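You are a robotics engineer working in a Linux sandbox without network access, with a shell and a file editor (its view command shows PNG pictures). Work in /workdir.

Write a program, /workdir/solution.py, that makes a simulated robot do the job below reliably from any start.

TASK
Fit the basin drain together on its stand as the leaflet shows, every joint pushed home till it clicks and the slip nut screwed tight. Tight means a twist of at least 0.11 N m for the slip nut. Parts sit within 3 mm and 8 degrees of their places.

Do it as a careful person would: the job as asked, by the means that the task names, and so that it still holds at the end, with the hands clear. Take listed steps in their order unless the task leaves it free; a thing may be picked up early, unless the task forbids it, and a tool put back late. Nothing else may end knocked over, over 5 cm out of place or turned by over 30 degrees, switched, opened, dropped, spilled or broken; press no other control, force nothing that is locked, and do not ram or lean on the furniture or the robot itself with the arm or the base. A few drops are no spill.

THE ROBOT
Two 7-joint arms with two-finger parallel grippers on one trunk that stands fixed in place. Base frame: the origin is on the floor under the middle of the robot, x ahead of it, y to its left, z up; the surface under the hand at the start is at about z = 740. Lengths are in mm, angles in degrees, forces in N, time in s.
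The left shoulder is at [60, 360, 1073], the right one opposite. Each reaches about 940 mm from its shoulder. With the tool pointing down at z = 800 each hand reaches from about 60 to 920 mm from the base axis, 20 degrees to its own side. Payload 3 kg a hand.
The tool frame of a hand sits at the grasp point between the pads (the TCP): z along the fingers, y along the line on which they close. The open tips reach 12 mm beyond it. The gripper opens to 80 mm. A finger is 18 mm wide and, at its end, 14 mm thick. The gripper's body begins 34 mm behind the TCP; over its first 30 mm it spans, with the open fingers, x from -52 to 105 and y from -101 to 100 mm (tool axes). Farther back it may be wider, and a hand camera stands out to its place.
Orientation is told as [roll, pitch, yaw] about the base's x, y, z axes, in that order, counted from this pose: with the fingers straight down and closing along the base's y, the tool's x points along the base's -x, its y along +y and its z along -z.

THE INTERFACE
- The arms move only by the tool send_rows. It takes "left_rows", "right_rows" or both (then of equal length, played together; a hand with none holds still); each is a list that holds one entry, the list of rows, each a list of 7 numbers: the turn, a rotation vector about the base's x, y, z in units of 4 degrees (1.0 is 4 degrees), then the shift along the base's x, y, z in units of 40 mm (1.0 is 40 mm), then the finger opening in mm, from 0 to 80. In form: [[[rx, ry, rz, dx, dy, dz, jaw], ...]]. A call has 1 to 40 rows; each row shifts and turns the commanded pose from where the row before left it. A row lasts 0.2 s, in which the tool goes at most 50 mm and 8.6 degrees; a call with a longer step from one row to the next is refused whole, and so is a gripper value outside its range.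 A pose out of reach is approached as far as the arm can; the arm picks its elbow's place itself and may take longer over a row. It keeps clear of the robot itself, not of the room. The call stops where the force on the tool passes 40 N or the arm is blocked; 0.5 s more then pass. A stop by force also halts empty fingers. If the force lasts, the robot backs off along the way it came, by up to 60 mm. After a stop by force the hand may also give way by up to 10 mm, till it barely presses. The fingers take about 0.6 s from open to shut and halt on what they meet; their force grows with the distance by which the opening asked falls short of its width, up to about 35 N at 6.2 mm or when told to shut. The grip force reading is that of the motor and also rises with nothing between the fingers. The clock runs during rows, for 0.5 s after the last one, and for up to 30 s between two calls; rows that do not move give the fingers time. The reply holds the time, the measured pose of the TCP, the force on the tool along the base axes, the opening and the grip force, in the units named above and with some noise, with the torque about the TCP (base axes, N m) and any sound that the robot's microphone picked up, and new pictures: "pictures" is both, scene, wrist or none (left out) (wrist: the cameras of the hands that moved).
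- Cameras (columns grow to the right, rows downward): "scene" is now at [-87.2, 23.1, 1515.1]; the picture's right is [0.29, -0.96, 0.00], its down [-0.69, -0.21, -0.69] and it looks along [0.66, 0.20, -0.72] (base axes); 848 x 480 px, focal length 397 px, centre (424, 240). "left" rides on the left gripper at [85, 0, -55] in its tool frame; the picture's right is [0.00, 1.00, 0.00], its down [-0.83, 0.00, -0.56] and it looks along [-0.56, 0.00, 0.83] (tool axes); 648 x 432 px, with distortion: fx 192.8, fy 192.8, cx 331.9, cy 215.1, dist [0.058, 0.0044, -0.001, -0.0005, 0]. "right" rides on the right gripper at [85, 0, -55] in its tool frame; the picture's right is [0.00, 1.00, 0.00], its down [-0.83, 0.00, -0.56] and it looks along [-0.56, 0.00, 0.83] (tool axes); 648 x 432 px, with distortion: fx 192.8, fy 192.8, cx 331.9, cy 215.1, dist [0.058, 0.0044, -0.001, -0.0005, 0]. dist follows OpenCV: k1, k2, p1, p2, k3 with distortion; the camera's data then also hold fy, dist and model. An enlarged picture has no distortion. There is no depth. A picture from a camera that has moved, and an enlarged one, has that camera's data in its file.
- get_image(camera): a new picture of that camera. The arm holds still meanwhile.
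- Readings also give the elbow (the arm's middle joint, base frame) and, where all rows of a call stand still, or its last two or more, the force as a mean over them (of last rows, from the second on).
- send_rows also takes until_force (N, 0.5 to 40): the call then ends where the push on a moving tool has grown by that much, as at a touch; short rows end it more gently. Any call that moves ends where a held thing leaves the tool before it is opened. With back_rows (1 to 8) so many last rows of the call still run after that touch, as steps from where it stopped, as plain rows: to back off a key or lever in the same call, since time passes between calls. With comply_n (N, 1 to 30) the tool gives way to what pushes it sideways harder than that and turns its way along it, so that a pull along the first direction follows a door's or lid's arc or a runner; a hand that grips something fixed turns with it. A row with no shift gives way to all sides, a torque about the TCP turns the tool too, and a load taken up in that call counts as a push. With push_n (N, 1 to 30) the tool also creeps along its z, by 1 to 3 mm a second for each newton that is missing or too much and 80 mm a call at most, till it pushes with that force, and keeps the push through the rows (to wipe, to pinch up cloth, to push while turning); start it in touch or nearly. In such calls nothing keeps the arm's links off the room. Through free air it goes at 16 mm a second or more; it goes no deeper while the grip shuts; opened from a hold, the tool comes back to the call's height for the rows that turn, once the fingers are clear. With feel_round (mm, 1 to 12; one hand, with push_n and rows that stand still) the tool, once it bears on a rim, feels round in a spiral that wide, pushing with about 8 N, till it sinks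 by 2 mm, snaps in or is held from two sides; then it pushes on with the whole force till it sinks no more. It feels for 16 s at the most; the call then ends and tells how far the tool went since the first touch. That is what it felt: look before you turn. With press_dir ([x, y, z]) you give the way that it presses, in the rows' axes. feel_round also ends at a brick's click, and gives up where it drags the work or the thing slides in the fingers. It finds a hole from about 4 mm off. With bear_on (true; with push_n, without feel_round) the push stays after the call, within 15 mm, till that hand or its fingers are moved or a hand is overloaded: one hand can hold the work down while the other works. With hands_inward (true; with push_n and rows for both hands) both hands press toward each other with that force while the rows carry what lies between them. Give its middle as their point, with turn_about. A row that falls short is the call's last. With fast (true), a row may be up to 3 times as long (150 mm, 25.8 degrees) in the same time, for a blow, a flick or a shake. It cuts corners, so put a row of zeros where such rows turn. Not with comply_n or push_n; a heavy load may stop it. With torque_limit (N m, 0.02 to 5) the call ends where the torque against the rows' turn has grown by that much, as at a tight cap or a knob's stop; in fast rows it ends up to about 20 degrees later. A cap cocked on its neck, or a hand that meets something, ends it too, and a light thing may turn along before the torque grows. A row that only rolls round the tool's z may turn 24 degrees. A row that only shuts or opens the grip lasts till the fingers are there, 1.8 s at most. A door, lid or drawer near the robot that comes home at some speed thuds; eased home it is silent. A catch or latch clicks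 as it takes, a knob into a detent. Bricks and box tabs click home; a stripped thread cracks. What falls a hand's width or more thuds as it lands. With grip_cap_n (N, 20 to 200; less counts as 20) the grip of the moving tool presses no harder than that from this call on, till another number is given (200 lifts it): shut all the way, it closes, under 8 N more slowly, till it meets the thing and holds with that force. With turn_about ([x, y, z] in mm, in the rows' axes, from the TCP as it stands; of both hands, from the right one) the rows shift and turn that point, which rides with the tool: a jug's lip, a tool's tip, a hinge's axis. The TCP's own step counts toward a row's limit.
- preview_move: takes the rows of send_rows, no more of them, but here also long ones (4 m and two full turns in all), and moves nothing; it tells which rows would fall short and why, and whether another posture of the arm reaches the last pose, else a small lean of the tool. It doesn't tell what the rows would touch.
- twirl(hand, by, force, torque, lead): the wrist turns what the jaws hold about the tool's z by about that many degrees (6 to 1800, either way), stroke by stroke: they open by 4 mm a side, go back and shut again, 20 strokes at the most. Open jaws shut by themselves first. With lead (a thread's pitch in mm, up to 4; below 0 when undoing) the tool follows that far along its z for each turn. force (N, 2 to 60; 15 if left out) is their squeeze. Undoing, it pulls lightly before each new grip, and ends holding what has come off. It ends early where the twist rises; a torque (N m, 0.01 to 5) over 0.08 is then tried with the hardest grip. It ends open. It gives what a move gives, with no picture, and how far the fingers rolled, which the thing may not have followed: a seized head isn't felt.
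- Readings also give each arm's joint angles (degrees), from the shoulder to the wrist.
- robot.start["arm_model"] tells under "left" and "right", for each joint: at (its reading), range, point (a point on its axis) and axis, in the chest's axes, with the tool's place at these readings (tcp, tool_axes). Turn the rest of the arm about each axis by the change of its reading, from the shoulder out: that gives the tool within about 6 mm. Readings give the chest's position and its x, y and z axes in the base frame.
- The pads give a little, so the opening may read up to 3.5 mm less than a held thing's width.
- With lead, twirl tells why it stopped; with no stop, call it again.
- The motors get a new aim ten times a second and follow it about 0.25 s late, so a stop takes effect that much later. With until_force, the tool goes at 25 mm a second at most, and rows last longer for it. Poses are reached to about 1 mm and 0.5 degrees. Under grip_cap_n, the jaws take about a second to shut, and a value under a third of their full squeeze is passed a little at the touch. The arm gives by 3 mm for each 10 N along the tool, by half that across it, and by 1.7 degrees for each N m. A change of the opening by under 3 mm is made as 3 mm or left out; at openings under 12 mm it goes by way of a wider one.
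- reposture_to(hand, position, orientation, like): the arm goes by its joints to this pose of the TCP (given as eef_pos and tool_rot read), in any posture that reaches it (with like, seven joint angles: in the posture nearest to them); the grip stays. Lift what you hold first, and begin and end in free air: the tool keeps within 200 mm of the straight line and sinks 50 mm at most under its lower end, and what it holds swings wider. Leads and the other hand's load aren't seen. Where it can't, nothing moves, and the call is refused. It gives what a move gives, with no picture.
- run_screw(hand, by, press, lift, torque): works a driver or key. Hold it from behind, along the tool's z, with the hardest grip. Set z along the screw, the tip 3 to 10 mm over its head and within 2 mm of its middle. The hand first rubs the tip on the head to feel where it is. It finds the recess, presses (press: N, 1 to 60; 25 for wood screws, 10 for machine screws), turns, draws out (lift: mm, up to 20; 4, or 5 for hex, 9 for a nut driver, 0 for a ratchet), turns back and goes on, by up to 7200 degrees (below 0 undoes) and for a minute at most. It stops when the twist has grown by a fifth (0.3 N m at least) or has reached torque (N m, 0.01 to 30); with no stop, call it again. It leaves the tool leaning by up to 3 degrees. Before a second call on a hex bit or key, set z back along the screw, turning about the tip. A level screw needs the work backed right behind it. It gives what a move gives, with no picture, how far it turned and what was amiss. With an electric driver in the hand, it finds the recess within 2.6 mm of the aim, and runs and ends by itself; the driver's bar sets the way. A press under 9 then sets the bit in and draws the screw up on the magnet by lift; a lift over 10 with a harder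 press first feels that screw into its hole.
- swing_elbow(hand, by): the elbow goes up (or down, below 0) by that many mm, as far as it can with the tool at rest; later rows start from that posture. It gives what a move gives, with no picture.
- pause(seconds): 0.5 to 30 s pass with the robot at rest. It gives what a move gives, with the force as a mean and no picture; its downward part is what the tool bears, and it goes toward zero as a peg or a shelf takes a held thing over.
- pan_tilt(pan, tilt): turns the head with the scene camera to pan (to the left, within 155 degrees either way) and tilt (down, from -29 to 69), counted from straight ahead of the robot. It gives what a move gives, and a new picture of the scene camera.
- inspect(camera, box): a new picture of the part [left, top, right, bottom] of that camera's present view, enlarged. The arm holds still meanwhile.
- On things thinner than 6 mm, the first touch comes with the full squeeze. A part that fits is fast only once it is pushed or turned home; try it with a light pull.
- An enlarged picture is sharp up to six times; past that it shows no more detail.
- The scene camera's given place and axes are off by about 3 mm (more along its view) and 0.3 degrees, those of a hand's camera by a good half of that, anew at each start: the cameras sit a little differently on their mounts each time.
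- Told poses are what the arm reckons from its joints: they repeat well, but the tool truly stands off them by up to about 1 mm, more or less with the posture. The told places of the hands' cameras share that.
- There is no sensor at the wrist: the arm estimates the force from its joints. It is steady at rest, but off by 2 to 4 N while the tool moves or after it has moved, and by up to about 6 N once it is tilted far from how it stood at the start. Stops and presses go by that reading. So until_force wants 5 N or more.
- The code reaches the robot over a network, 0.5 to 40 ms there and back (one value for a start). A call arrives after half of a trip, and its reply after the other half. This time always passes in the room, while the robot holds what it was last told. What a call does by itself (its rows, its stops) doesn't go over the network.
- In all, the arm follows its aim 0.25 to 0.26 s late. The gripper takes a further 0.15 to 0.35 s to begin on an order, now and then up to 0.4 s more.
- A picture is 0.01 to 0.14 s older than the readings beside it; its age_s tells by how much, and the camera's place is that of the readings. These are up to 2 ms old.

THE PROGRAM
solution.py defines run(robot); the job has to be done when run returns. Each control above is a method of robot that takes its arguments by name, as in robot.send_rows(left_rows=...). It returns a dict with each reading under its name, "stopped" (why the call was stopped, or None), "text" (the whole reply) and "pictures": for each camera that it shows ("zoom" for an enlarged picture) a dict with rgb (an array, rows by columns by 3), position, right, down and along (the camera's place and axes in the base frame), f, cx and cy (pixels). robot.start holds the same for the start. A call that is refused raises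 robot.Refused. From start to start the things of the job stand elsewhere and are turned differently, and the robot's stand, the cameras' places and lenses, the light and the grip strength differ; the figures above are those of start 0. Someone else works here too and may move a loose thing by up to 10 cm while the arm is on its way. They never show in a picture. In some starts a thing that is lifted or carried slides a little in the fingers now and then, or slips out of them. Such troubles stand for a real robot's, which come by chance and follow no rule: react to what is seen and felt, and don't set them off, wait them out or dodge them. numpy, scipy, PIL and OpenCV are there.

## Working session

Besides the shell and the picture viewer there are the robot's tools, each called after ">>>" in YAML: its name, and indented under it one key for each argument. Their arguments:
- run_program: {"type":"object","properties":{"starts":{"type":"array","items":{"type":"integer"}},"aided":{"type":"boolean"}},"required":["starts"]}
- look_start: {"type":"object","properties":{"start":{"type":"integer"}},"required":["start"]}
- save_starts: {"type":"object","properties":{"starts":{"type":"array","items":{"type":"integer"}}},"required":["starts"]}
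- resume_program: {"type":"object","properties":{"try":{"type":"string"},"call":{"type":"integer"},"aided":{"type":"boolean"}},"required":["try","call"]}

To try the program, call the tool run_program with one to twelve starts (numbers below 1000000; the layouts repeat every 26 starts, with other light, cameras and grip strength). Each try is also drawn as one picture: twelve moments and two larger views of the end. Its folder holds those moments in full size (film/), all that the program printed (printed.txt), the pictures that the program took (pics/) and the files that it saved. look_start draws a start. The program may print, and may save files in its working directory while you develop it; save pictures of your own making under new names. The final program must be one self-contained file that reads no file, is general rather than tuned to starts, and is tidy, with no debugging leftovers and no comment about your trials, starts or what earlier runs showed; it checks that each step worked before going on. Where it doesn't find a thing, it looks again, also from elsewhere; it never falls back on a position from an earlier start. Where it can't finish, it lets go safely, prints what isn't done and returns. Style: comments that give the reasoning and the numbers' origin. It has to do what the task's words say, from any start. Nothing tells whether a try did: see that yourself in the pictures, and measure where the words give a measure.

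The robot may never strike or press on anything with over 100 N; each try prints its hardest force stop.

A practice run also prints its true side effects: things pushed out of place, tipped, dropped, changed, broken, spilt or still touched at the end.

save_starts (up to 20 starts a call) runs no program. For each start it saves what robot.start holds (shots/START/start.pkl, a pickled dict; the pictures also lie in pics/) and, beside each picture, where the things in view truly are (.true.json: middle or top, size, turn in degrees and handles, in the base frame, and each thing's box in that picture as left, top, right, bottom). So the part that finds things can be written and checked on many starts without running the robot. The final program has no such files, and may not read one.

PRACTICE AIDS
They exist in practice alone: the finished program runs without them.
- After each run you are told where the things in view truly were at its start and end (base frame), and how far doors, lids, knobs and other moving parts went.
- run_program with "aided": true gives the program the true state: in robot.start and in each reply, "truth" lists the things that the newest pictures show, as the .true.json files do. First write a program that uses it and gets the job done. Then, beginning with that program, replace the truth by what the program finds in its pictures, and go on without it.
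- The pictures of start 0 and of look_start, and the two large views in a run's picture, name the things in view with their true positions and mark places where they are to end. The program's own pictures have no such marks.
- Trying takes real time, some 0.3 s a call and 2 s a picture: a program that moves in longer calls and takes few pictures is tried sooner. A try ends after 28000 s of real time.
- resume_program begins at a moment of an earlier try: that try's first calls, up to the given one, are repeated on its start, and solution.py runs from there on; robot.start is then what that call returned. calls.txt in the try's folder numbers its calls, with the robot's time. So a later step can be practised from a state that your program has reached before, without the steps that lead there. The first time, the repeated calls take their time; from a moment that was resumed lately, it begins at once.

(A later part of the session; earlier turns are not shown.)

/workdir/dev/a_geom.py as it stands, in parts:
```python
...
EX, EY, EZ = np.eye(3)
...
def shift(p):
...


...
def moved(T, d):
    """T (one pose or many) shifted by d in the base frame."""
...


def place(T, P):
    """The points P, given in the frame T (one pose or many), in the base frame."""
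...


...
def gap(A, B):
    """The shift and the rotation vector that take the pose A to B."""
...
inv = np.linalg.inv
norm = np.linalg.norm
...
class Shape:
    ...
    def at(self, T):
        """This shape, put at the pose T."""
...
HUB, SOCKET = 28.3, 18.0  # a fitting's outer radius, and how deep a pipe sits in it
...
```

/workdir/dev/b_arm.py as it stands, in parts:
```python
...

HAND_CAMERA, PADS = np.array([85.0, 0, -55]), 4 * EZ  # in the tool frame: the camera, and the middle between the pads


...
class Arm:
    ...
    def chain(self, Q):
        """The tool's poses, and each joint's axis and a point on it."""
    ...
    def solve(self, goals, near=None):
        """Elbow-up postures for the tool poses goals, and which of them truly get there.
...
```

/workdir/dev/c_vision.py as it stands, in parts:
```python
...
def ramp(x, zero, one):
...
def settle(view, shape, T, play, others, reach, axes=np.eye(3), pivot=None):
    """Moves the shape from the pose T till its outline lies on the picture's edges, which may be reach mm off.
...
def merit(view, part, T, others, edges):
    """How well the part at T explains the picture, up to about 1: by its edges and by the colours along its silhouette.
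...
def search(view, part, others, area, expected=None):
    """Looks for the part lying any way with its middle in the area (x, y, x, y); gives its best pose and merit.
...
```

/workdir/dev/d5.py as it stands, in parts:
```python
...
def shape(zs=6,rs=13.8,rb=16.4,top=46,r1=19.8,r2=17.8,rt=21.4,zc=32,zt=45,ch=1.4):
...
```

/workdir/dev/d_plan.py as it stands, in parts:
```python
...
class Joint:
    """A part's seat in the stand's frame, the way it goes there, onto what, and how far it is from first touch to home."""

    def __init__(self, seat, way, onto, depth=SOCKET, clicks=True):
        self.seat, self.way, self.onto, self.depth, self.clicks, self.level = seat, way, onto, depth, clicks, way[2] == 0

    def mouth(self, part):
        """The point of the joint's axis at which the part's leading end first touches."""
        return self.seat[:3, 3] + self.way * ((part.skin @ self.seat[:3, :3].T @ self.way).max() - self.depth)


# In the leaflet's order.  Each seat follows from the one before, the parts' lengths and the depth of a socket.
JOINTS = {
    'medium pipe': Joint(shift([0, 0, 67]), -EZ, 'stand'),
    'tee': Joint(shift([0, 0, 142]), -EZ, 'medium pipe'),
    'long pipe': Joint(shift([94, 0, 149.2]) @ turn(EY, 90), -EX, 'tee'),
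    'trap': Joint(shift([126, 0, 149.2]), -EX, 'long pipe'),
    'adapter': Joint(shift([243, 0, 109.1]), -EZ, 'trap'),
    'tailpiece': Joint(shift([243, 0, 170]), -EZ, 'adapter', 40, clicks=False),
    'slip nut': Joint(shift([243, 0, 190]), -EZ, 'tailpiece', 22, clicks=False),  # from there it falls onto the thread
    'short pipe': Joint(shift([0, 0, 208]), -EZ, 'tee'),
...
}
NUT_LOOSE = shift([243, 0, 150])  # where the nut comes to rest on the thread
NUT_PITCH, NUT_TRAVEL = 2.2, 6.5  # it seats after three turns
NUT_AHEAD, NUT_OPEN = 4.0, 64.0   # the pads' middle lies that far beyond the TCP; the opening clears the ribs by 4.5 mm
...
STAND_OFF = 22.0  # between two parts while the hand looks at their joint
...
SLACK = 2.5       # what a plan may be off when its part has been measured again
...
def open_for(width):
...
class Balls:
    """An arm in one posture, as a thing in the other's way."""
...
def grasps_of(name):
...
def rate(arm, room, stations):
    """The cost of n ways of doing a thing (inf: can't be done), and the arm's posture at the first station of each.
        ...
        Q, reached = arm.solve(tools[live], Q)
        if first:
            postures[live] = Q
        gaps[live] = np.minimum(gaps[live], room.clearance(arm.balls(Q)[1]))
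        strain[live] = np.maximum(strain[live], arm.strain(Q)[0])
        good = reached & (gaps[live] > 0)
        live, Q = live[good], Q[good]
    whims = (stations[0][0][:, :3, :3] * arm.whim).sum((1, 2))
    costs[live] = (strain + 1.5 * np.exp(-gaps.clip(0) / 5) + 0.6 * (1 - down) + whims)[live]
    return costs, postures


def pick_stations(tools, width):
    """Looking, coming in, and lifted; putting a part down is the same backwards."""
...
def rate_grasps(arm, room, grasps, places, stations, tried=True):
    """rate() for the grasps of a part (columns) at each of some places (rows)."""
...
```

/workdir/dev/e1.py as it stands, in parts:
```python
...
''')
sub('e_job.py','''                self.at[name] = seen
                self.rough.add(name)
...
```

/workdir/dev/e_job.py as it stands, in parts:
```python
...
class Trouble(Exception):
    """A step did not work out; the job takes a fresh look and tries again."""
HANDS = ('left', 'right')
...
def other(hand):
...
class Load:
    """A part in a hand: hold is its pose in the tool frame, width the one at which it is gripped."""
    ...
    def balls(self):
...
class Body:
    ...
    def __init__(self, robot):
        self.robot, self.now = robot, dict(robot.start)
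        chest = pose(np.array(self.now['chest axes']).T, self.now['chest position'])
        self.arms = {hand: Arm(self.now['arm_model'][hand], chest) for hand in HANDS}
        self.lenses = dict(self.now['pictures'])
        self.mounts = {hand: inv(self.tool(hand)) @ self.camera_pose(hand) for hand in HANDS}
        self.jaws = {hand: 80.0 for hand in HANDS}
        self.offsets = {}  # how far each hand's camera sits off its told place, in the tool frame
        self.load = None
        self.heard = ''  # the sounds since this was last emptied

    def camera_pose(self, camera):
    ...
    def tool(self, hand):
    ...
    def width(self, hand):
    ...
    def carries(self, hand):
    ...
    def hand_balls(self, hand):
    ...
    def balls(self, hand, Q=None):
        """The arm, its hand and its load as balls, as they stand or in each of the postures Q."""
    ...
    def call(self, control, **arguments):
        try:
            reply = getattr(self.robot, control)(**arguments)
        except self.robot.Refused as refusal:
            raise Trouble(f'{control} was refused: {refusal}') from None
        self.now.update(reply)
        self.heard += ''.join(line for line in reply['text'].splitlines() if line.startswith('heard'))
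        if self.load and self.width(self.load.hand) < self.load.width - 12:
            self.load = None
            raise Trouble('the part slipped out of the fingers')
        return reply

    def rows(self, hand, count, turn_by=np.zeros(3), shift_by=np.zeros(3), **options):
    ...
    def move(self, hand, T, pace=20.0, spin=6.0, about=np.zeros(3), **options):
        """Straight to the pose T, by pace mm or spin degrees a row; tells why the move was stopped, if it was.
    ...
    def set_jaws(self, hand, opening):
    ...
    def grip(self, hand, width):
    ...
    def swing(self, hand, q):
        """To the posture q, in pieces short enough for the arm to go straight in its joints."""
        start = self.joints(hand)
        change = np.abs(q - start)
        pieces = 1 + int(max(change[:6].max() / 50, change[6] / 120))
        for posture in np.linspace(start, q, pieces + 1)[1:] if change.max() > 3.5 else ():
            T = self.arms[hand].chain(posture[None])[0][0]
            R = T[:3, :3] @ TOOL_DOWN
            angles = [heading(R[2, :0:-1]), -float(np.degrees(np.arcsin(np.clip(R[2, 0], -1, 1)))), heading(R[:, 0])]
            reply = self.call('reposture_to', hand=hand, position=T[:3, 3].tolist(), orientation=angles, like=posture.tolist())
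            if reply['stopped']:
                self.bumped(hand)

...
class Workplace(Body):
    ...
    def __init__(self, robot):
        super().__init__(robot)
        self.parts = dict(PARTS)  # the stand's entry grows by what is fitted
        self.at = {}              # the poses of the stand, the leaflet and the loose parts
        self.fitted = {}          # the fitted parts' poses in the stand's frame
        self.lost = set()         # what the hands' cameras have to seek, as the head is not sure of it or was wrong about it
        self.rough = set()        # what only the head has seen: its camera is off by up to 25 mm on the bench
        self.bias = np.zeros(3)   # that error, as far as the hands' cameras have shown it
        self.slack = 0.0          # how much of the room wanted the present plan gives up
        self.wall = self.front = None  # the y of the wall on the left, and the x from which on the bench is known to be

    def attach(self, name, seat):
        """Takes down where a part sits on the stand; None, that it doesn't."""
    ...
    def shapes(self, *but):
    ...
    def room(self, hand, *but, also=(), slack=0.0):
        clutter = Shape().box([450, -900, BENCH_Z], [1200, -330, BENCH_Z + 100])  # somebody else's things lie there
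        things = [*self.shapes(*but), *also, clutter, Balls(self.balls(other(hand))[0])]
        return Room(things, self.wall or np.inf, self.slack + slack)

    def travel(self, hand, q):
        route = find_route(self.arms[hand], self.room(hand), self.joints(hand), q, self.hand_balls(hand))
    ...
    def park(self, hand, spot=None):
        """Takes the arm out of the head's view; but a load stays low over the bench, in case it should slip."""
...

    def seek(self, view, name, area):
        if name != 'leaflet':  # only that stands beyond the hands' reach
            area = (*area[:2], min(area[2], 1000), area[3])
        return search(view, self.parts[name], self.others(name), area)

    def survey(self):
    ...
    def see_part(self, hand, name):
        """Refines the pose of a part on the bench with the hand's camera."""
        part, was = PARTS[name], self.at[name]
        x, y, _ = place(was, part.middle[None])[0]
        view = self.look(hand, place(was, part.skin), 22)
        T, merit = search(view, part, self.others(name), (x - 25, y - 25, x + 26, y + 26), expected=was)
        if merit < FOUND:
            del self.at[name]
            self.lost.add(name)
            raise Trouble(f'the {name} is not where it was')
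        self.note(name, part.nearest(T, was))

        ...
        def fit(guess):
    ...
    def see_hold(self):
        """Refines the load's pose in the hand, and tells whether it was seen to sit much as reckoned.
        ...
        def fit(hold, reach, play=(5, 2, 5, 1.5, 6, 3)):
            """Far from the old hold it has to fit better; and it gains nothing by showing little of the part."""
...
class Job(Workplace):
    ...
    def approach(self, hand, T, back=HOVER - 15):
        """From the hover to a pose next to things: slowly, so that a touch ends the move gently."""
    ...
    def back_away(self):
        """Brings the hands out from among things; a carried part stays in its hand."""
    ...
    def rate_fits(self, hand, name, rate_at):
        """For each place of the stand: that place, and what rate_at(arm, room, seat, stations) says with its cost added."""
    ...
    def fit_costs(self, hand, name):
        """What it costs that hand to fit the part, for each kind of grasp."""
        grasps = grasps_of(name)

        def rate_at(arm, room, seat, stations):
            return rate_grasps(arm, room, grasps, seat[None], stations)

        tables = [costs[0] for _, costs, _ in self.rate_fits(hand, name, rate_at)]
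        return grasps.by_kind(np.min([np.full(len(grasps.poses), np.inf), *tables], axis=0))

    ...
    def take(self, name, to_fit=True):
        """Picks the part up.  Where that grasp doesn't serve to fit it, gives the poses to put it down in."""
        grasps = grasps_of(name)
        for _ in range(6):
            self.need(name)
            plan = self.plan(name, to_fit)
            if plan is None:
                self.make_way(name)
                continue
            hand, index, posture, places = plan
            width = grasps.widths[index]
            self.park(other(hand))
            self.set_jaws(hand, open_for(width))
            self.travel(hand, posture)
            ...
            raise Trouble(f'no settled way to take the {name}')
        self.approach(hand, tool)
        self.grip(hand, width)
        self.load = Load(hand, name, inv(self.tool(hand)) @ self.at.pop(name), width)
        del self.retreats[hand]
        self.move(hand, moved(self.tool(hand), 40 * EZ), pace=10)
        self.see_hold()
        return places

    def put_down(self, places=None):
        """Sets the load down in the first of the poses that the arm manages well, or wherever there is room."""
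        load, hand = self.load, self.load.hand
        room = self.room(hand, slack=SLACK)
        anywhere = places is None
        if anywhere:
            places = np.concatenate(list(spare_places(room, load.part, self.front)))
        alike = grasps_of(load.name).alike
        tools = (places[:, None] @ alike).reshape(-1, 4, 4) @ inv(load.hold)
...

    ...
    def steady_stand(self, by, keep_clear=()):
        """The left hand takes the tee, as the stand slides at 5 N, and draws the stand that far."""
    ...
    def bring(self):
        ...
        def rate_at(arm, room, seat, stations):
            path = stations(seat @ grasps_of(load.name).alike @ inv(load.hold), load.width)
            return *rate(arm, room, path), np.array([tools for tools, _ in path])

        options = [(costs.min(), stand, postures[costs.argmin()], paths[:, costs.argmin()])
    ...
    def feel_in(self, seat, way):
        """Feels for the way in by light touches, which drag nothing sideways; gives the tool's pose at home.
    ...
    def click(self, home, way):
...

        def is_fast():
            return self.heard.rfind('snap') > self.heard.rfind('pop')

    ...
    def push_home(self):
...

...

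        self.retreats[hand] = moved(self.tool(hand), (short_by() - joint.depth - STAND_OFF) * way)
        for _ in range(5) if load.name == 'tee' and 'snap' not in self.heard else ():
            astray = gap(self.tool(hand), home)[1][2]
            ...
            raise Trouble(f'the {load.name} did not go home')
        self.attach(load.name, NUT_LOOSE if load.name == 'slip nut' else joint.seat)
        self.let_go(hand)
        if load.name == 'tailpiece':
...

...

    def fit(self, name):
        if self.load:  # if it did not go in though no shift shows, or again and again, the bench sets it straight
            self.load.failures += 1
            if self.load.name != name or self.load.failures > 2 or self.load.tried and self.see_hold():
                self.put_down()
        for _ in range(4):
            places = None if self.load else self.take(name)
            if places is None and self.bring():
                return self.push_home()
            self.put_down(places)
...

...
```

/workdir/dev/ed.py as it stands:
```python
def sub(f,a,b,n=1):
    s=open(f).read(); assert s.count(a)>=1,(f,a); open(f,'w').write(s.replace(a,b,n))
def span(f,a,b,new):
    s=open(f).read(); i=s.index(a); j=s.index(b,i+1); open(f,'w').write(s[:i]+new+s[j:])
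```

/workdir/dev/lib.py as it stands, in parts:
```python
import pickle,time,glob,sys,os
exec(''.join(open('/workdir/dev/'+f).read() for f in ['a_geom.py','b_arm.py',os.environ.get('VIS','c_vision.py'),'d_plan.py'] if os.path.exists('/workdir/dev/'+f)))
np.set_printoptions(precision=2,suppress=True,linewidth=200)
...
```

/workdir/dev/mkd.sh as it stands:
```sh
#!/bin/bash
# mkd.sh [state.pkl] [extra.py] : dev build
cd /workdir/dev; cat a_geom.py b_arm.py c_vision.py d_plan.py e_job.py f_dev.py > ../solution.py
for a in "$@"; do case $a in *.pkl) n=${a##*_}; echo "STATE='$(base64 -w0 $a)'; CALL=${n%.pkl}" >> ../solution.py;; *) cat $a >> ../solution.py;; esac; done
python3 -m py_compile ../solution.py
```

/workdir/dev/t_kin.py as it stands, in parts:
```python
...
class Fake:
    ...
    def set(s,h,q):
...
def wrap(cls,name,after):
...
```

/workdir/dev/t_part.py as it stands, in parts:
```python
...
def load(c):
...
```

```bash
cd /workdir/dev
python3 - <<'E'
from ed import *
# camera that looks up
sub('b_arm.py',"""HAND_CAMERA, PADS = np.array([85.0, 0, -55]), 4 * EZ  # in the tool frame: the camera, and the middle between the pads
""","""# In the tool frame: the camera's place and axis, and the middle between the pads.
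HAND_CAMERA, CAMERA_AXIS, PADS = np.array([85.0, 0, -55]), np.array([-0.56, 0, 0.83]), 4 * EZ
""")
sub('d_plan.py',"""    costs[live] = (strain + 1.5 * np.exp(-gaps.clip(0) / 5) + 0.6 * (1 - down) + whims)[live]
""","""    blind = 4 * ramp(stations[0][0][:, 2, :3] @ CAMERA_AXIS, -0.15, 0.05)  # a camera that looks up misses the stand
    costs[live] = (strain + 1.5 * np.exp(-gaps.clip(0) / 5) + 0.6 * (1 - down) + blind + whims)[live]
""")
# slips
sub('e_job.py',"""        self.heard = ''  # the sounds since this was last emptied
""","""        self.heard = ''  # the sounds since the last part was taken
""")
sub('e_job.py',"""        if self.load and self.width(self.load.hand) < self.load.width - 12:
            self.load = None
            raise Trouble('the part slipped out of the fingers')
        return reply
""","""        if self.load and not self.clicked():
            hand = self.load.hand
            if f'({hand} hand): the held thing left' in reply['text'] or self.width(hand) < self.load.width - 12:
                self.load = None
                raise Trouble('the part slipped out of the fingers')
        return reply

    def clicked(self):
        \"\"\"Whether the part last taken has snapped into its joint, and not come out again.\"\"\"
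        return self.heard.rfind('snap') > self.heard.rfind('pop')
""")
sub('e_job.py',"""        pieces = 1 + int(max(change[:6].max() / 50, change[6] / 120))
""","""        pieces = 1 + int(max(change[:6].max() / 50, change[6] / 120))
        if self.carries(hand):  # a long piece reaches 400 mm/s, and a load that slips then is flung far
            tracks = place(self.arms[hand].chain(np.linspace(start, q, 10))[0] @ self.load.hold, self.load.part.skin)
            pieces = max(pieces, 1 + int(norm(np.diff(tracks, axis=0), axis=2).sum(0).max() / 70))
""")
sub('e_job.py',"""        load, hand = self.load, self.load.hand

        def is_fast():
            return self.heard.rfind('snap') > self.heard.rfind('pop')

        for attempt in range(3):""","""        load, hand = self.load, self.load.hand
        for attempt in range(3):""")
sub('e_job.py','is_fast()','self.clicked()',10)
sub('e_job.py',"""        self.heard = ''
        home = self.feel_in(seat, way)""","""        self.offered = load.name
        home = self.feel_in(seat, way)""")
sub('e_job.py',"load.name == 'tee' and 'snap' not in self.heard","load.name == 'tee' and not self.clicked()")
# a part that stays on its joint
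sub('e_job.py',"""        self.bias = np.zeros(3)   # that error""","""        self.bias = np.zeros(3)   # that error""")
sub('e_job.py',"""        self.slack = 0.0          # how much""","""        self.offered = None       # the part that has been held to its joint, and so may have stayed there if it slipped
        self.slack = 0.0          # how much""")
sub('e_job.py',"""    def seek(self, view, name, area):
        if name != 'leaflet':  # only that stands beyond the hands' reach
            area = (*area[:2], min(area[2], 1000), area[3])
        return search(view, self.parts[name], self.others(name), area)
""","""    def seek(self, view, name, area, expected=None):
        \"\"\"The best pose and merit of a thing in the area of the bench, or else on its joint, short of home.\"\"\"
        part, others = self.parts[name], self.others(name)
        if name != 'leaflet' and expected is None:  # only that stands beyond the hands' reach
            area = (*area[:2], min(area[2], 1000), area[3])
        finds = [search(view, part, others, area, expected)]
        for short in (1, 9, 17) if name == self.offered else ():
            guess = self.at['stand'] @ moved(JOINTS[name].rest, -short * JOINTS[name].way)
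            T, edges = settle(view, part.shape, guess, (3, 3, 3, 2, 2, 2), others, 5.0)
            finds.append((T, merit(view, part, T, others, edges)))
        return max(finds, key=lambda found: found[1])

    def is_on_joint(self, name):
        return name in self.at and norm(gap(self.at[name], self.at['stand'] @ JOINTS[name].rest)[0]) < 30
""")
sub('e_job.py',"""        T, merit = search(view, part, self.others(name), (x - 25, y - 25, x + 26, y + 26), expected=was)""",
"""        T, merit = self.seek(view, name, (x - 25, y - 25, x + 26, y + 26), expected=was)""")
sub('e_job.py',"""        self.approach(hand, tool)
        self.grip(hand, width)
        self.load = Load(hand, name, inv(self.tool(hand)) @ self.at.pop(name), width)
        del self.retreats[hand]
        self.move(hand, moved(self.tool(hand), 40 * EZ), pace=10)
        self.see_hold()
        return places
""","""        self.seize(hand, name, index)
        del self.retreats[hand]
        self.move(hand, moved(self.tool(hand), 40 * EZ), pace=10)
        self.see_hold()
        return places

    def seize(self, hand, name, index):
        grasps = grasps_of(name)
        self.approach(hand, self.at[name] @ grasps.poses[index])
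        self.grip(hand, grasps.widths[index])
        self.load = Load(hand, name, inv(self.tool(hand)) @ self.at.pop(name), grasps.widths[index])
        self.heard, self.offered = '', None

    def take_off(self, name):
        \"\"\"Takes a part that has stayed on its joint, and draws it off to begin anew.\"\"\"
        joint, grasps, T = JOINTS[name], grasps_of(name), self.at[name]
        off = -(joint.depth + STAND_OFF) * self.at['stand'][:3, :3] @ joint.way

        def stations(tools, width):
            return pick_stations(tools, width)[:3] + [(moved(tools, off), hand_balls(width))]

        options = []
        for hand in HANDS[joint.level:]:  # at a level joint, the left hand has to hold the stand
            (costs,), (postures,) = rate_grasps(self.arms[hand], self.room(hand, name, slack=SLACK), grasps, T[None], stations)
            options.append((costs.min(), hand, costs.argmin(), postures[costs.argmin()]))
        cost, hand, index, posture = min(options, key=lambda option: option[0])
        if np.isinf(cost):
            raise Trouble(f'no way to take the {name}')
        self.set_jaws(hand, open_for(grasps.widths[index]))
        if joint.level:
            path = np.array([tool for tool, _ in stations(T @ grasps.poses[index], grasps.widths[index])])
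            self.steady_stand(np.zeros(3), self.balls(hand, self.arms[hand].solve(path, posture)[0]))
        self.travel(hand, posture)
        self.see_part(hand, name)
        self.seize(hand, name, index)
        self.offered, self.retreats[hand] = name, moved(self.tool(hand), off)
        self.back_away()
        self.park(other(hand))
""")
sub('e_job.py',"""        self.attach(load.name, NUT_LOOSE if load.name == 'slip nut' else joint.seat)
""","""        self.attach(load.name, joint.rest)
""")
sub('e_job.py',"""    def fit(self, name):
        if self.load:  # if""","""    def fit(self, name):
        if name == 'slip nut' and self.is_on_joint(name):  # it only had to fall there anyway
            del self.at[name]
            self.attach(name, NUT_LOOSE)
        if name in self.fitted:
            return None
        if self.is_on_joint(name):
            self.take_off(name)
        elif self.load:  # if""")
sub('d_plan.py','''    """A part's seat in the stand's frame, the way it goes there, onto what, and how far it is from first touch to home."""

    def __init__(self, seat, way, onto, depth=SOCKET, clicks=True):
        self.seat, self.way, self.onto, self.depth, self.clicks, self.level = seat, way, onto, depth, clicks, way[2] == 0
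''','''    """A part's seat in the stand's frame, the way it goes there, onto what, and how far it is from first touch to home.

    rest: where it is once it is let go there.
    """

    def __init__(self, seat, way, onto, depth=SOCKET, clicks=True, fall=0.0):
        self.seat, self.way, self.onto, self.depth, self.clicks = seat, way, onto, depth, clicks
        self.rest, self.level = moved(seat, fall * way), bool(way[2] == 0)
''')
sub('d_plan.py',"""'tailpiece', 22, clicks=False),  # from there it falls onto the thread""","""'tailpiece', 22, clicks=False, fall=40),  # it falls onto the thread""")
sub('d_plan.py',"""NUT_LOOSE = shift([243, 0, 150])  # where the nut comes to rest on the thread
""","""NUT_LOOSE = JOINTS['slip nut'].rest
""")
E
grep -n "def seek" -A16 e_job.py | head -5; grep -n "merit" e_job.py | head -30; awk 'length>128' a_geom.py b_arm.py c_vision.py d_plan.py e_job.py
```

```text
254:    def seek(self, view, name, area, expected=None):
255-        """The best pose and merit of a thing in the area of the bench, or else on its joint, short of home."""
256-        part, others = self.parts[name], self.others(name)
257-        if name != 'leaflet' and expected is None:  # only that stands beyond the hands' reach
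258-            area = (*area[:2], min(area[2], 1000), area[3])
255:        """The best pose and merit of a thing in the area of the bench, or else on its joint, short of home."""
263:            finds.append((T, merit(view, part, T, others, edges)))
279:        merits = dict.fromkeys(names, 0.0)
281:            seen, merits[name] = confirm(view, self.parts[name], self.at[name], self.others(name), reach=9.0)
282:            if merits[name] >= SURE and norm(gap(self.at[name], seen)[0]) > 6:
286:                merits[name] = max(merits[name], SURE - 0.05)  # partly hidden, it stays there till surely seen elsewhere
288:            if merits[name] < SURE:
289:                T, merit = self.seek(view, name, WORK_AREA)
290:                if merit >= np.clip(merits[name] + 0.1, FOUND, SURE):
291:                    self.at[name], merits[name] = T, merit
293:                self.lost = self.lost | {name} if merits[name] < PLAIN else self.lost - {name}
299:        self.look_out(merits)
303:    def look_out(self, merits):
307:            missing = [name for name in merits if name in self.lost]
314:                    T, merit = self.seek(view, name, area)
315:                    if merit >= FOUND and norm(place(T, PARTS[name].middle[None])[0] - hunches.get(name, np.inf)) < 25:
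316:                        merit += 0.2  # two views hardly err alike
317:                    if merit >= max(merits[name] + 0.05, FOUND):
318:                        self.at[name], merits[name] = T, merit
320:                    if merits[name] >= PLAIN:
346:        T, merit = self.seek(view, name, (x - 25, y - 25, x + 26, y + 26), expected=was)
347:        if merit < FOUND:
```

```bash
cd /workdir/dev; python3 - <<'E'
from ed import *
sub('e_job.py',"""        things = [*self.shapes(*but), *also, clutter, Balls(self.balls(other(hand))[0])]
""","""        things = [*self.shapes(*but), *also, clutter, Balls(self.balls(other(hand))[0])]
        if not self.load and self.offered not in (None, *self.at, *self.fitted):
            things.append(PARTS[self.offered].shape.at(self.at['stand'] @ JOINTS[self.offered].rest))
""")
span('e_job.py',"    def fit(self, name):","        for _ in range(4):\n            places","""    def fit(self, name):
        if name == 'slip nut' and self.is_on_joint(name):  # it only had to fall there anyway
            del self.at[name]
            self.attach(name, NUT_LOOSE)
        if name in self.fitted:  # the setback came after it had gone home
            return None
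        if self.load:  # if it did not go in though no shift shows, or again and again, the bench sets it straight
            self.load.failures += 1
            if self.load.name != name or self.load.failures > 2 or self.load.tried and self.see_hold():
                self.put_down()
        if self.is_on_joint(name):
            self.take_off(name)
""")
E
cat both.sh; (timeout 560 ./both.sh t_kin.py > kin_new.txt 2>&1 &) ; sleep 1; cat kin.txt | head -30
```

```text
#!/bin/bash
export OMP_NUM_THREADS=1; f=$1; shift; l=${@:-$(seq 0 25)}; echo $l | tr ' ' '\n' | xargs -P2 -n1 python3 $f 2>&1 | grep -v "^ \|^Traceback" | sort -n | cut -c1-260
0 med:l tee:l> tee:l lon:r tra:r ada:l tai:l sli:l str:r60 sho:l cap:l slid0 220 calls 28s 141MB
1 med:l> med:l tee:l> tee:l lon:r d35 d35 tra:l> tra:r d35 d35 ada:l tai:l sli:l str:l60 sho:l cap:l slid0 254 calls 43s 155MB
2 med:l tee:l> tee:l lon:r tra:r ada:r tai:l sli:l str:r60 sho:l cap:l slid0 225 calls 142s 140MB
3 med:l tee:l> tee:l lon:r tra:r ada:r tai:l sli:l str:r60 sho:l cap:l slid0 220 calls 136s 157MB
4 med:l tee:l> tee:l> tee:l lon:r tra:r ada:l tai:l sli:l str:r60 sho:l cap:l slid0 243 calls 52s 139MB
5 med:l tee:l> tee:l> tee:l lon:r tra:r ada:l tai:l sli:l str:r60 sho:l cap:l slid0 239 calls 58s 159MB
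6 med:l tee:l> tee:l> tee:l lon:r tra:r ada:l tai:l sli:l str:r60 sho:l cap:l slid0 242 calls 68s 158MB
7 med:l tee:l> tee:l lon:r tra:r d35 d35 ada:l tai:l sli:l str:r60 sho:l cap:l slid0 226 calls 60s 159MB
8 med:l tee:l> tee:l lon:r tra:r ada:l tai:l sli:l str:r60 sho:l cap:l slid0 219 calls 57s 140MB
9 med:l tee:l> tee:l> tee:l lon:r tra:r ada:l tai:l sli:l str:r60 sho:l cap:l slid0 232 calls 68s 158MB
10 med:l tee:l> tee:l lon:r tra:NONE tra:NONE tra:NONE tra:NONE drag:('right', [-61.0, -35.0, 0.0]) tra:r ada:l tai:l sli:l str:l60 sho:l cap:l slid0 232 calls 135s 157MB
11 med:l tee:l> tee:l lon:r d35 d35 tra:r> tra:r d35 d35 ada:r tai:l sli:l str:l60 sho:l cap:l slid0 241 calls 57s 156MB
12 med:l tee:l> tee:l> tee:l lon:r tra:r> tra:r ada:r tai:l sli:l str:r60 sho:l cap:l slid0 252 calls 75s 156MB
13 med:l tee:l lon:r tra:r ada:l tai:l sli:l str:r60 sho:l cap:l slid0 206 calls 50s 156MB
14 med:l tee:l> tee:l lon:r d35 d35 tra:r> tra:r d35 d35 ada:l tai:l sli:l str:l60 sho:l cap:l slid0 244 calls 123s 153MB
15 med:l tee:l> tee:l lon:r tra:r> tra:r ada:l tai:l sli:l str:r60 sho:l cap:l slid0 242 calls 129s 154MB
16 med:l tee:l> tee:l lon:r d35 d35 tra:r d70 d70 ada:r tai:l sli:l str:r60 sho:l cap:l slid0 228 calls 56s 140MB
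17 med:l tee:l> tee:l lon:r tra:r> tra:r ada:l tai:l sli:l str:r45 sho:l cap:l slid0 230 calls 58s 159MB
18 med:l tee:l lon:r tra:r ada:l tai:l sli:l str:r60 sho:l cap:l slid0 208 calls 55s 157MB
19 med:l tee:l> tee:l lon:r tra:r> tra:r ada:l tai:l sli:l str:r45 sho:l cap:l slid0 234 calls 91s 158MB
20 med:l tee:l lon:r tra:r d35 d35 ada:l tai:l sli:l str:l60 sho:l cap:l slid0 210 calls 70s 157MB
21 med:l tee:l> tee:l lon:r tra:r ada:r tai:l sli:l str:l45 sho:l cap:l slid0 225 calls 55s 157MB
22 med:l tee:l> tee:l lon:r tra:r> tra:r ada:l tai:l sli:l str:r60 sho:l cap:l slid0 232 calls 57s 157MB
23 med:l tee:l lon:r tra:r d35 d35 ada:l tai:l sli:l str:r60 sho:l cap:l slid0 214 calls 53s 141MB
24 med:l tee:l> tee:l> tee:l lon:r tra:r d105 d105 ada:r tai:l sli:l str:r60 sho:l cap:l slid0 243 calls 62s 144MB
25 med:l tee:l> tee:l lon:r tra:r d105 d105 ada:l tai:l sli:l str:r60 sho:l cap:l slid0 226 calls 33s 143MB
```

```bash
cd /workdir/dev; pkill -f both.sh; pkill xargs; pkill -f t_kin.py; sleep 1
cat > x8.py <<'E'

# injection: each part is let go once at its joint, before the click
_feel=Job.feel_in; DONE=set()
def feel_in(self,seat,way):
    home=_feel(self,seat,way); n=self.load.name; hand=self.load.hand
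    if n not in DONE and not self.clicked():
        DONE.add(n); self.retreats[hand]=moved(home,-(JOINTS[n].depth+STAND_OFF)*way); self.set_jaws(hand,self.width(hand)+16)
        raise Trouble('INJECTED '+n)
    return home
Job.feel_in=feel_in
wrap(Workplace,'seek',lambda r,t,self,view,name,*a,**k: name==self.offered and log('seek',name,'m%.2f'%r[1],'' if r[0] is None else err(name,r[0])))
wrap(Job,'take_off',lambda r,t,self,name: log('took off',name))
E
./both.sh t_kin.py > kin_new.txt 2>&1; cat kin_new.txt
```

```text
Still running in the background as job /tmp/bash_jobs.1000/bb74c5bd9ef5 (pid 16972).
```

```bash
cd /workdir/dev; cut -c1-170 kin_new.txt | sed 's/ [0-9]*MB//'
```

```text
0 med:l tee:l> tee:l lon:r tra:r> tra:r ada:l tai:l sli:l str:r60 sho:l cap:l slid0 303 calls 35s
1 med:l> med:l tee:l> tee:l lon:r d36 d36 tra:l> tra:r d36 d36 ada:l tai:l sli:l str:l60 sho:l cap:l slid0 357 calls 48s
2 med:l tee:l> tee:l lon:r tra:r> tra:r ada:r tai:l sli:l str:r60 sho:l cap:l slid0 310 calls 38s
3 med:l tee:l> tee:l lon:r tra:r ada:r tai:l sli:l str:r60 sho:l cap:l slid0 287 calls 29s
4 med:l tee:l> tee:l> tee:l lon:r tra:r> tra:r ada:l tai:l sli:l str:r60 sho:l cap:l slid0 319 calls 45s
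5 med:l tee:l> tee:l> tee:l lon:r tra:r> tra:r ada:l tai:l sli:l str:r60 sho:l cap:l slid0 318 calls 46s
6 med:l tee:l> tee:l> tee:l lon:r tra:r> tra:r ada:l tai:l sli:l str:r60 sho:l cap:l slid0 320 calls 46s
7 med:l tee:l> tee:l lon:r tra:r ada:l tai:l sli:l str:r60 sho:l cap:l slid0 297 calls 35s
8 med:l tee:l> tee:l lon:r tra:r> tra:r ada:l tai:l sli:l str:r60 sho:l cap:l slid0 297 calls 40s
9 med:l tee:l> tee:l> tee:l lon:r tra:r ada:l tai:l sli:l str:r60 sho:l cap:l slid0 292 calls 38s
10 med:l tee:l> tee:l lon:r tra:NONE tra:NONE tra:NONE tra:NONE drag:('right', [-12.0, -69.0, 0.0]) tra:r> tra:r ada:l tai:l sli:l str:l60 sho:l cap:l slid0 312 calls 103
11 med:l tee:l> tee:l lon:r d36 d36 tra:r> tra:r d36 d36 ada:r tai:l sli:l str:l60 sho:l cap:l slid0 308 calls 48s
12 med:l tee:l> tee:l> tee:l lon:r tra:r> tra:r ada:r tai:l sli:l str:r60 sho:l cap:l slid0 325 calls 45s
13 med:l tee:l lon:r tra:r> tra:r ada:l tai:l sli:l str:r60 sho:l cap:l slid0 274 calls 38s
14 med:l tee:l> tee:l lon:r d36 d36 tra:r> tra:r d36 d36 ada:l tai:l sli:l str:l60 sho:l cap:l slid0 303 calls 41s
15 med:l tee:l> tee:l lon:r tra:r> tra:r ada:l tai:l sli:l str:r60 sho:l cap:l slid0 302 calls 49s
16 med:l tee:l> tee:l lon:r d36 d36 tra:r> tra:r d36 d36 ada:r tai:l sli:l str:r60 sho:l cap:l slid0 301 calls 36s
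17 med:l tee:l> tee:l lon:r tra:r> tra:r ada:l tai:l sli:l str:r45 sho:l cap:l slid0 299 calls 38s
18 med:l tee:l lon:r tra:r ada:l tai:l sli:l str:r60 sho:l cap:l slid0 272 calls 37s
19 med:l tee:l> tee:l lon:r tra:r> tra:r ada:l tai:l sli:l str:r45 sho:l cap:l slid0 314 calls 47s
20 med:l tee:l lon:r tra:r> tra:r ada:l tai:l sli:l str:l60 sho:l cap:l slid0 287 calls 46s
21 med:l tee:l> tee:l lon:r tra:r ada:r tai:l sli:l str:l45 sho:l cap:l slid0 307 calls 44s
22 med:l tee:l> tee:l lon:r tra:r> tra:r ada:l tai:l sli:l str:r60 sho:l cap:l slid0 298 calls 46s
23 med:l tee:l lon:r tra:r> tra:r ada:l tai:l sli:l str:r60 sho:l cap:l slid0 294 calls 41s
24 med:l tee:l> tee:l> tee:l lon:r tra:r> tra:r ada:r tai:l sli:l str:r60 sho:l cap:l slid0 321 calls 41s
25 med:l tee:l> tee:l lon:r tra:r> tra:r ada:l tai:l sli:l str:r60 sho:l cap:l slid0 292 calls 33s
```

```bash
cd /workdir/dev; python3 - <<'E'
from ed import *
sub('d_plan.py',"""    blind = 4 * ramp(stations[0][0][:, 2, :3] @ CAMERA_AXIS, -0.15, 0.05)  # a camera that looks up misses the stand
    costs[live] = (strain + 1.5 * np.exp(-gaps.clip(0) / 5) + 0.6 * (1 - down) + blind + whims)[live]
""","""    costs[live] = (strain + 1.5 * np.exp(-gaps.clip(0) / 5) + 0.6 * (1 - down) + whims)[live]
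""")
sub('d_plan.py',"""(part.skin @ self.seat[:3, :3].T @ self.way).max() - self.depth)
""","""(part.skin @ self.seat[:3, :3].T @ self.way).max() - self.depth)

    def blindness(self, tools):
        \"\"\"A cost on the tool's poses: above an upright joint, a camera that looks upward misses the stand.\"\"\"
        return 4 * ramp(tools[:, 2, :3] @ CAMERA_AXIS, -0.15, 0.05) * (not self.level)
""")
sub('e_job.py',"""        tables = [costs[0] for _, costs, _ in self.rate_fits(hand, name, rate_at)]
""","""        blind = JOINTS[name].blindness(JOINTS[name].seat @ grasps.poses)
        tables = [costs[0] + blind for _, costs, _ in self.rate_fits(hand, name, rate_at)]
""")
sub('e_job.py',"""            return *rate(arm, room, path), np.array([tools for tools, _ in path])
""","""            costs, postures = rate(arm, room, path)
            return costs + JOINTS[load.name].blindness(path[0][0]), postures, np.array([tools for tools, _ in path])
""")
E
timeout 570 ./both.sh t_kin.py 0 2 4 13 20 25 | sed 's/ [0-9]*MB//'; export OMP_NUM_THREADS=1; python3 t_rest.py 14 tee & python3 t_rest.py 15 tee; wait
```

```text
0 med:l tee:l> tee:l lon:r tra:r ada:l tai:l sli:l str:r60 sho:l cap:l slid0 290 calls 33s
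2 med:l tee:l> tee:l lon:r tra:r ada:r tai:l sli:l str:r60 sho:l cap:l slid0 293 calls 39s
4 med:l tee:l> tee:l> tee:l lon:r tra:r ada:l tai:l sli:l str:r60 sho:l cap:l slid0 305 calls 40s
13 med:l tee:l lon:r tra:r ada:l tai:l sli:l str:r60 sho:l cap:l slid0 261 calls 31s
20 med:l tee:l lon:r tra:r d36 d36 ada:l tai:l sli:l str:l60 sho:l cap:l slid0 271 calls 36s
25 med:l tee:l> tee:l lon:r tra:r d106 d106 ada:l tai:l sli:l str:r60 sho:l cap:l slid0 279 calls 30s
14 tee rest 0 tee:l  2s
15 tee rest 0 tee:l  2s
15 tee rest 1 tee:l> tee:l  4s
14 tee rest 1 tee:l> tee:l> tee:l  8s
15 tee rest 2 tee:l> tee:l  5s
14 tee rest 2 tee:l> tee:l  4s
15 tee rest 3 tee:l> tee:l  4s
15 tee rest 4 tee:l  2s
14 tee rest 3 tee:l> tee:l  4s
14 tee rest 4 tee:l  2s
```

```bash
cd /workdir/dev; ./mkd.sh x8.py; cat l.sh
```

```text
#!/bin/bash
# l.sh RUN FROMCALL TOCALL [nofilter]
awk -v a=$2 -v b=$3 '/^  [0-9]+ /{n=$1} /^=====/{n=$(NF-2)} n>=a&&n<=b' /workdir/runs/$1/log.txt | sed 's/ | stan.*//; s/stopped in row/row/; s/ (left hand)//; s/ (right hand)//; s/until_force/uf/' | grep -v "${4:-^survey\|repo}" | tr -s ' ' | cut -c1-${W:-210}
```

>>> run_program:
  starts: [168]
  aided: true

```text
start 168: the program ran to its end; ended at 780 s after 357 calls; force stops 0; side effects: none; picture: runs/047_start168/film.png
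truly, at the start (base frame, mm): drain stand middle [791.0, 182.0, 763.0], turned -92.0 degrees; chrome tailpiece middle [726.0, 545.0, 795.0], turned 174.0 degrees; medium drain pipe middle [667.0, 262.0, 764.0], turned 64.0 degrees; sanitary tee middle [812.0, 450.0, 768.0], turned 85.0 degrees; long drain pipe middle [665.0, -114.0, 764.0], turned -72.0 degrees; drain trap middle [837.0, -118.0, 769.0], turned -157.0 degrees; trap adapter middle [650.0, 3.0, 763.0], turned 123.0 degrees; slip nut middle [676.0, 430.0, 748.0], turned -129.0 degrees; short drain pipe middle [640.0, 159.0, 764.0], turned 109.0 degrees; test cap middle [634.0, 550.0, 750.0], turned 31.0 degrees
truly, at the end (base frame, mm): drain stand middle [792.0, 182.0, 763.0], turned -91.0 degrees; chrome tailpiece middle [726.0, 545.0, 795.0], turned 174.0 degrees; medium drain pipe middle [795.0, 284.0, 807.0], turned 142.0 degrees; sanitary tee middle [794.0, 267.0, 882.0], turned -92.0 degrees; long drain pipe middle [792.0, 190.0, 889.0], turned 178.0 degrees; drain trap middle [910.0, 3.0, 775.0], turned 158.0 degrees; trap adapter middle [650.0, 3.0, 763.0], turned 123.0 degrees; slip nut middle [676.0, 430.0, 748.0], turned -129.0 degrees; short drain pipe middle [640.0, 159.0, 764.0], turned 109.0 degrees; test cap middle [634.0, 550.0, 750.0], turned 31.0 degrees
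Setback: the medium pipe is not where it was.
Setback: INJECTED medium pipe.
Setback: the tee is not where it was.
Setback: INJECTED tee.
Setback: INJECTED long pipe.
Setback: the part slipped out of the fingers.
Setback: INJECTED trap.
Setback: no way to take the trap.
Setback: no way to take the trap.
Setback: no way to take the trap.
Setback: no way to take the trap.
Setback: no way to take the trap.
Setback: no way to take the trap.
Stopped, as no way to take the trap.  Not done: fit the trap; fit the adapter; fit the tailpiece; fit the slip nut; tighten the slip nut; fit the short pipe; fit the cap; put the stand back
12 the medium pipe is not where it was; 37 INJECTED medium pipe; 97 the tee is not where it was; 126 INJECTED tee; 195 INJECTED long pipe; 293 the part slipped out of the fingers; 335 INJECTED trap; 3
```

```bash
cd /workdir/dev; grep -n "^seek\|took off\|TROUBLE\|=====" ../runs/047_start168/log.txt | cut -c1-150 | head -40; W=200 ./l.sh 047_start168 328 346 '^survey' | head -50; grep -c " dq[0-9]" ../runs/047_start168/log.txt; grep "repo" ../runs/047_start168/log.txt | grep -v "dq[0-3] " | cut -c1-150 | head
```

```text
1:===== medium pipe call 0 cpu 1
25:TROUBLE 12 the medium pipe is not where it was
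54:TROUBLE 37 INJECTED medium pipe
62:seek medium pipe m0.80 [795.3 285.1 807.7] err[ 0.3  0.1 -0.3]
71:seek medium pipe m0.75 [794.3 283.6 807.7] err[-0.7 -1.4 -0.3]
76:took off medium pipe
92:===== tee call 63 cpu 34
128:TROUBLE 97 the tee is not where it was
164:TROUBLE 126 INJECTED tee
172:seek tee m0.77 [796.  266.4 881. ] err[ 2.  -0.6 -2. ]
181:seek tee m0.86 [793.9 265.7 882.5] err[-0.1 -1.3 -0.5]
187:took off tee
206:===== long pipe call 154 cpu 61
252:TROUBLE 195 INJECTED long pipe
264:seek long pipe m0.78 [791.5 186.8 888.3] err[ 0.5 -1.2  1.3]
282:seek long pipe m0.90 [790.5 188.8 886.3] err[-0.5  0.8  0.3]
291:took off long pipe
332:===== trap call 260 cpu 73
367:TROUBLE 293 the part slipped out of the fingers
415:TROUBLE 335 INJECTED trap
428:seek trap m0.66 [906.    1.1 772.2] err[-4.  -1.9 -2.8]
438:TROUBLE 345 no way to take the trap
448:TROUBLE 347 no way to take the trap
458:TROUBLE 349 no way to take the trap
468:TROUBLE 351 no way to take the trap
478:TROUBLE 353 no way to take the trap
488:TROUBLE 355 no way to take the trap
489:===== end call 355 cpu 490
 329 send r t572 {'uf': 20} [786.7 109.2 890. ] [-78.1 0. 86.4] F [-0.3 2.6 -1.9] w55.2 trap [788, 45, 838] y69.0 t91
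hold trap v330 0.83 best 0.83 n12 moved [ 0.5 -0. -0. ] [ 0.1 -0.2 0.2] [788.1 45. 839.1] err[ 0.1 -0. 1.1]
 331 send r t575 [788. 125.9 890.1] [-78.1 -0.1 86.4] F [-1.3 2.8 -2.9] w55.2 
 332 send r t575 [787.1 125.8 889.6] [-78.2 0.4 86.4] F [-1.1 2.7 -1.5] w55.2 
 333 send r t576 [786.7 125.9 889.6] [-78.1 0.4 86.9] F [-1.6 3. -1.2] w55.2 
 334 send r t583 {'uf': 6} [788. 147.9 889.6] [-78. 0.3 86.3] F [-0.6 3.2 -1.5] w55.2 ['row 33: FORCE'] trap [789, 84, 838] y33.0 t90
dip trap off [-0.1 0. -0.2] short 2.1
 335 send r t584 [788. 147.9 889.6] [-78. -0.2 86.3] F [-0.9 3.9 -1. ] w71.3 
TROUBLE 335 INJECTED trap
 336 send r t586 [786.3 110.7 891.6] [-78.2 -0.2 86.6] F [0.4 6.2 4.4] w71.5 
 337 send l t588 [795.4 284.2 930. ] [ -0.1 0.1 -136.7] F [-0.7 -0.2 -2.1] w71.1 
 338 send l t590 [ 795.4 284. 1002.6] [ 0.2 -0.2 -136.7] F [-0.8 1.1 -0.5] w71.1 
 339 repo l t592 [ 650.3 416.2 1135.9] [ 0. 0.5 -68.8] F [-1.4 -0.9 -2. ] w71.1 dq2 
 340 repo l t594 [ 449.7 480.1 1170.4] [ 0.1 -0.3 0.2] F [-0.5 -1. -0.5] w71.1 dq1 
 341 repo r t596 [ 798.6 -140.7 1057.1] [-58.9 -13.6 44.9] F [-1.3 2.2 -1.3] w71.3 dq1 ['heard: thud'] trap [910, 3, 775] y158.0 t92
 342 repo r t598 [ 649.4 -301.9 1134.3] [-29.2 -9.7 13.3] F [-2.1 2.6 0.3] w71.3 dq6 
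 343 repo r t600 [ 450.3 -330.6 1150.3] [ 0.1 -0.1 0.1] F [-2.1 -0.8 -0.6] w71.3 dq0 
search trap v345 m0.66 [906. 1.1 772.2] err[-4. -1.9 -2.8] 3.7s
settle trap v345 e0.14 moved [-0.2 -1.4 -1.2] [-0.2 -2.3 0.8] [786.9 80.9 837. ] err[-123.1 77.9 62. ] yaw-90.7
settle trap v345 e0.12 moved [ 0.9 -1. -0. ] [-0.1 -0.8 -0.7] [784.5 73.3 838.1] err[-125.5 70.3 63.1] yaw-92.2
settle trap v345 e0.16 moved [ 1.3 -1.4 0.4] [1.5 0.8 0.9] [785.3 66.4 836.5] err[-124.7 63.4 61.5] yaw-90.7
seek trap m0.66 [906. 1.1 772.2] err[-4. -1.9 -2.8]
plan trap None 0.1s
plan trap None 0.1s
plan trap None 0.1s
plan trap None 0.1s
drag None 7.5s
drag None 7.1s
drag None 7.4s
drag None 7.1s
TROUBLE 345 no way to take the trap
plan trap None 0.1s
plan trap None 0.1s
plan trap None 0.1s
plan trap None 0.1s
drag None 5.7s
drag None 5.8s
drag None 5.5s
drag None 5.6s
TROUBLE 347 no way to take the trap
plan trap None 0.1s
plan trap None 0.1s
plan trap None 0.1s
plan trap None 0.1s
drag None 5.5s
drag None 5.7s
drag None 5.4s
drag None 7.4s
TROUBLE 349 no way to take the trap
plan trap None 0.1s
131
  17 repo l t41  [ 596.9  404.6 1030.4] [ 11.2  21.5 -42. ] F [-2.9 -0.3  0.5] w68.0 dq5  
  161 repo r t288  [ 582.8 -139.1  840.3] [  -0.1   29.9 -162. ] F [-1.6  0.7  0.6] w68.0 dq11  
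  243 repo r t418  [737.3  48.5 862.8] [ 38.8   1.9 -52.7] F [-2.3  1.3  0.4] w46.6 dq4  
  244 repo r t419  [725.7  83.6 868.5] [ 44.9  10.2 -61.8] F [-1.2  2.1 -2.1] w46.6 dq8  
  266 repo r t463  [ 702.6 -216.  1076.6] [-10.7  -5.4  54. ] F [-2.8  1.3  0.9] w76.6 dq4  
  276 repo r t478  [722.  -88.8 818.6] [-22.8   6.7 146.9] F [-2.4  0.3 -1. ] w55.9 dq4  
  342 repo r t598  [ 649.4 -301.9 1134.3] [-29.2  -9.7  13.3] F [-2.1  2.6  0.3] w71.3 dq6  
```

```bash
cd /workdir/dev; python3 -c "
import cv2
im=cv2.imread('../runs/047_start168/v345.jpg'); print(im.shape); cv2.imwrite('m.png',im[0:420,500:1250])"; W=200 ./l.sh 047_start168 284 296 '^survey' | head -30
```

```text
(480, 1461, 3)
 284 send r t495 [ 449.7 -330. 1150. ] [ 0.1 0.2 -0.2] F [-1. 0.7 -1.2] w77.0 
 285 repo r t497 [ 653.9 -216.1 1085.1] [ 3.8 6.1 75. ] F [-2.4 -0.4 0.4] w77.0 dq3 
 286 repo r t499 [736.6 -64.3 858.6] [ 14.9 -0.1 150.4] F [-2. -0.1 0.6] w77.0 dq1 
search trap v287 m0.65 [ 754.7 -159.4 768.7] err[0.7 0.6 0.7] 1.2s
 288 send r t501 [734.9 -67.6 845.6] [ 15.2 0.1 149.9] F [-1. -0.2 -0.5] w77.0 
 289 send r t504 {'uf': 14} [725.2 -82.8 777.4] [ 15.2 0. 150.4] F [-0.6 -0.8 0.5] w77.0 trap [754, -160, 768] y-120.0 t90
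 290 send r t506 [725.2 -82.7 777.6] [ 15.2 0. 150.4] F [-0.4 -0.7 0.6] w54.8 
 291 send r t508 [725.9 -83.2 818. ] [ 15.1 -0.1 150.4] F [-1. -0.4 -2.4] w54.8 
hold trap v292 0.84 best 0.84 n12 moved [-0. 0. 0.1] [-0. 0.1 -0.2] [ 755.6 -159.8 808.9] err[1.6 0.2 0.9]
 293 repo r t510 [ 729.2 -103.4 824.8] [ 11.4 4.7 124.9] F [-0.2 -1.6 0.9] w0.0 dq3 ['stopped: the held thing left the tool'] trap [734, -159, 769] y-139.0 t92
TROUBLE 293 the part slipped out of the fingers
 294 repo r t513 [ 641.6 -230.7 1060.7] [ 1.2 6.5 62. ] F [-0.9 -1.2 -0.5] w0.0 dq0 
 295 repo r t515 [ 449.6 -329.5 1149.3] [-0.1 -0.3 -0.2] F [-1.8 0.4 1.6] w0.0 dq1 
search trap v297 m0.69 [ 735.1 -159.1 768.2] err[ 1.1 -0.1 -0.8] 2.4s
plan trap ('right', 'hold', array([ 9. , -8.9, 1.2]), 'z', array([-0.1, -0.1, -1. ]), 'q', array([ 23., 55., -0., 63., -2., 69., -103.]), None) 0.3s
```

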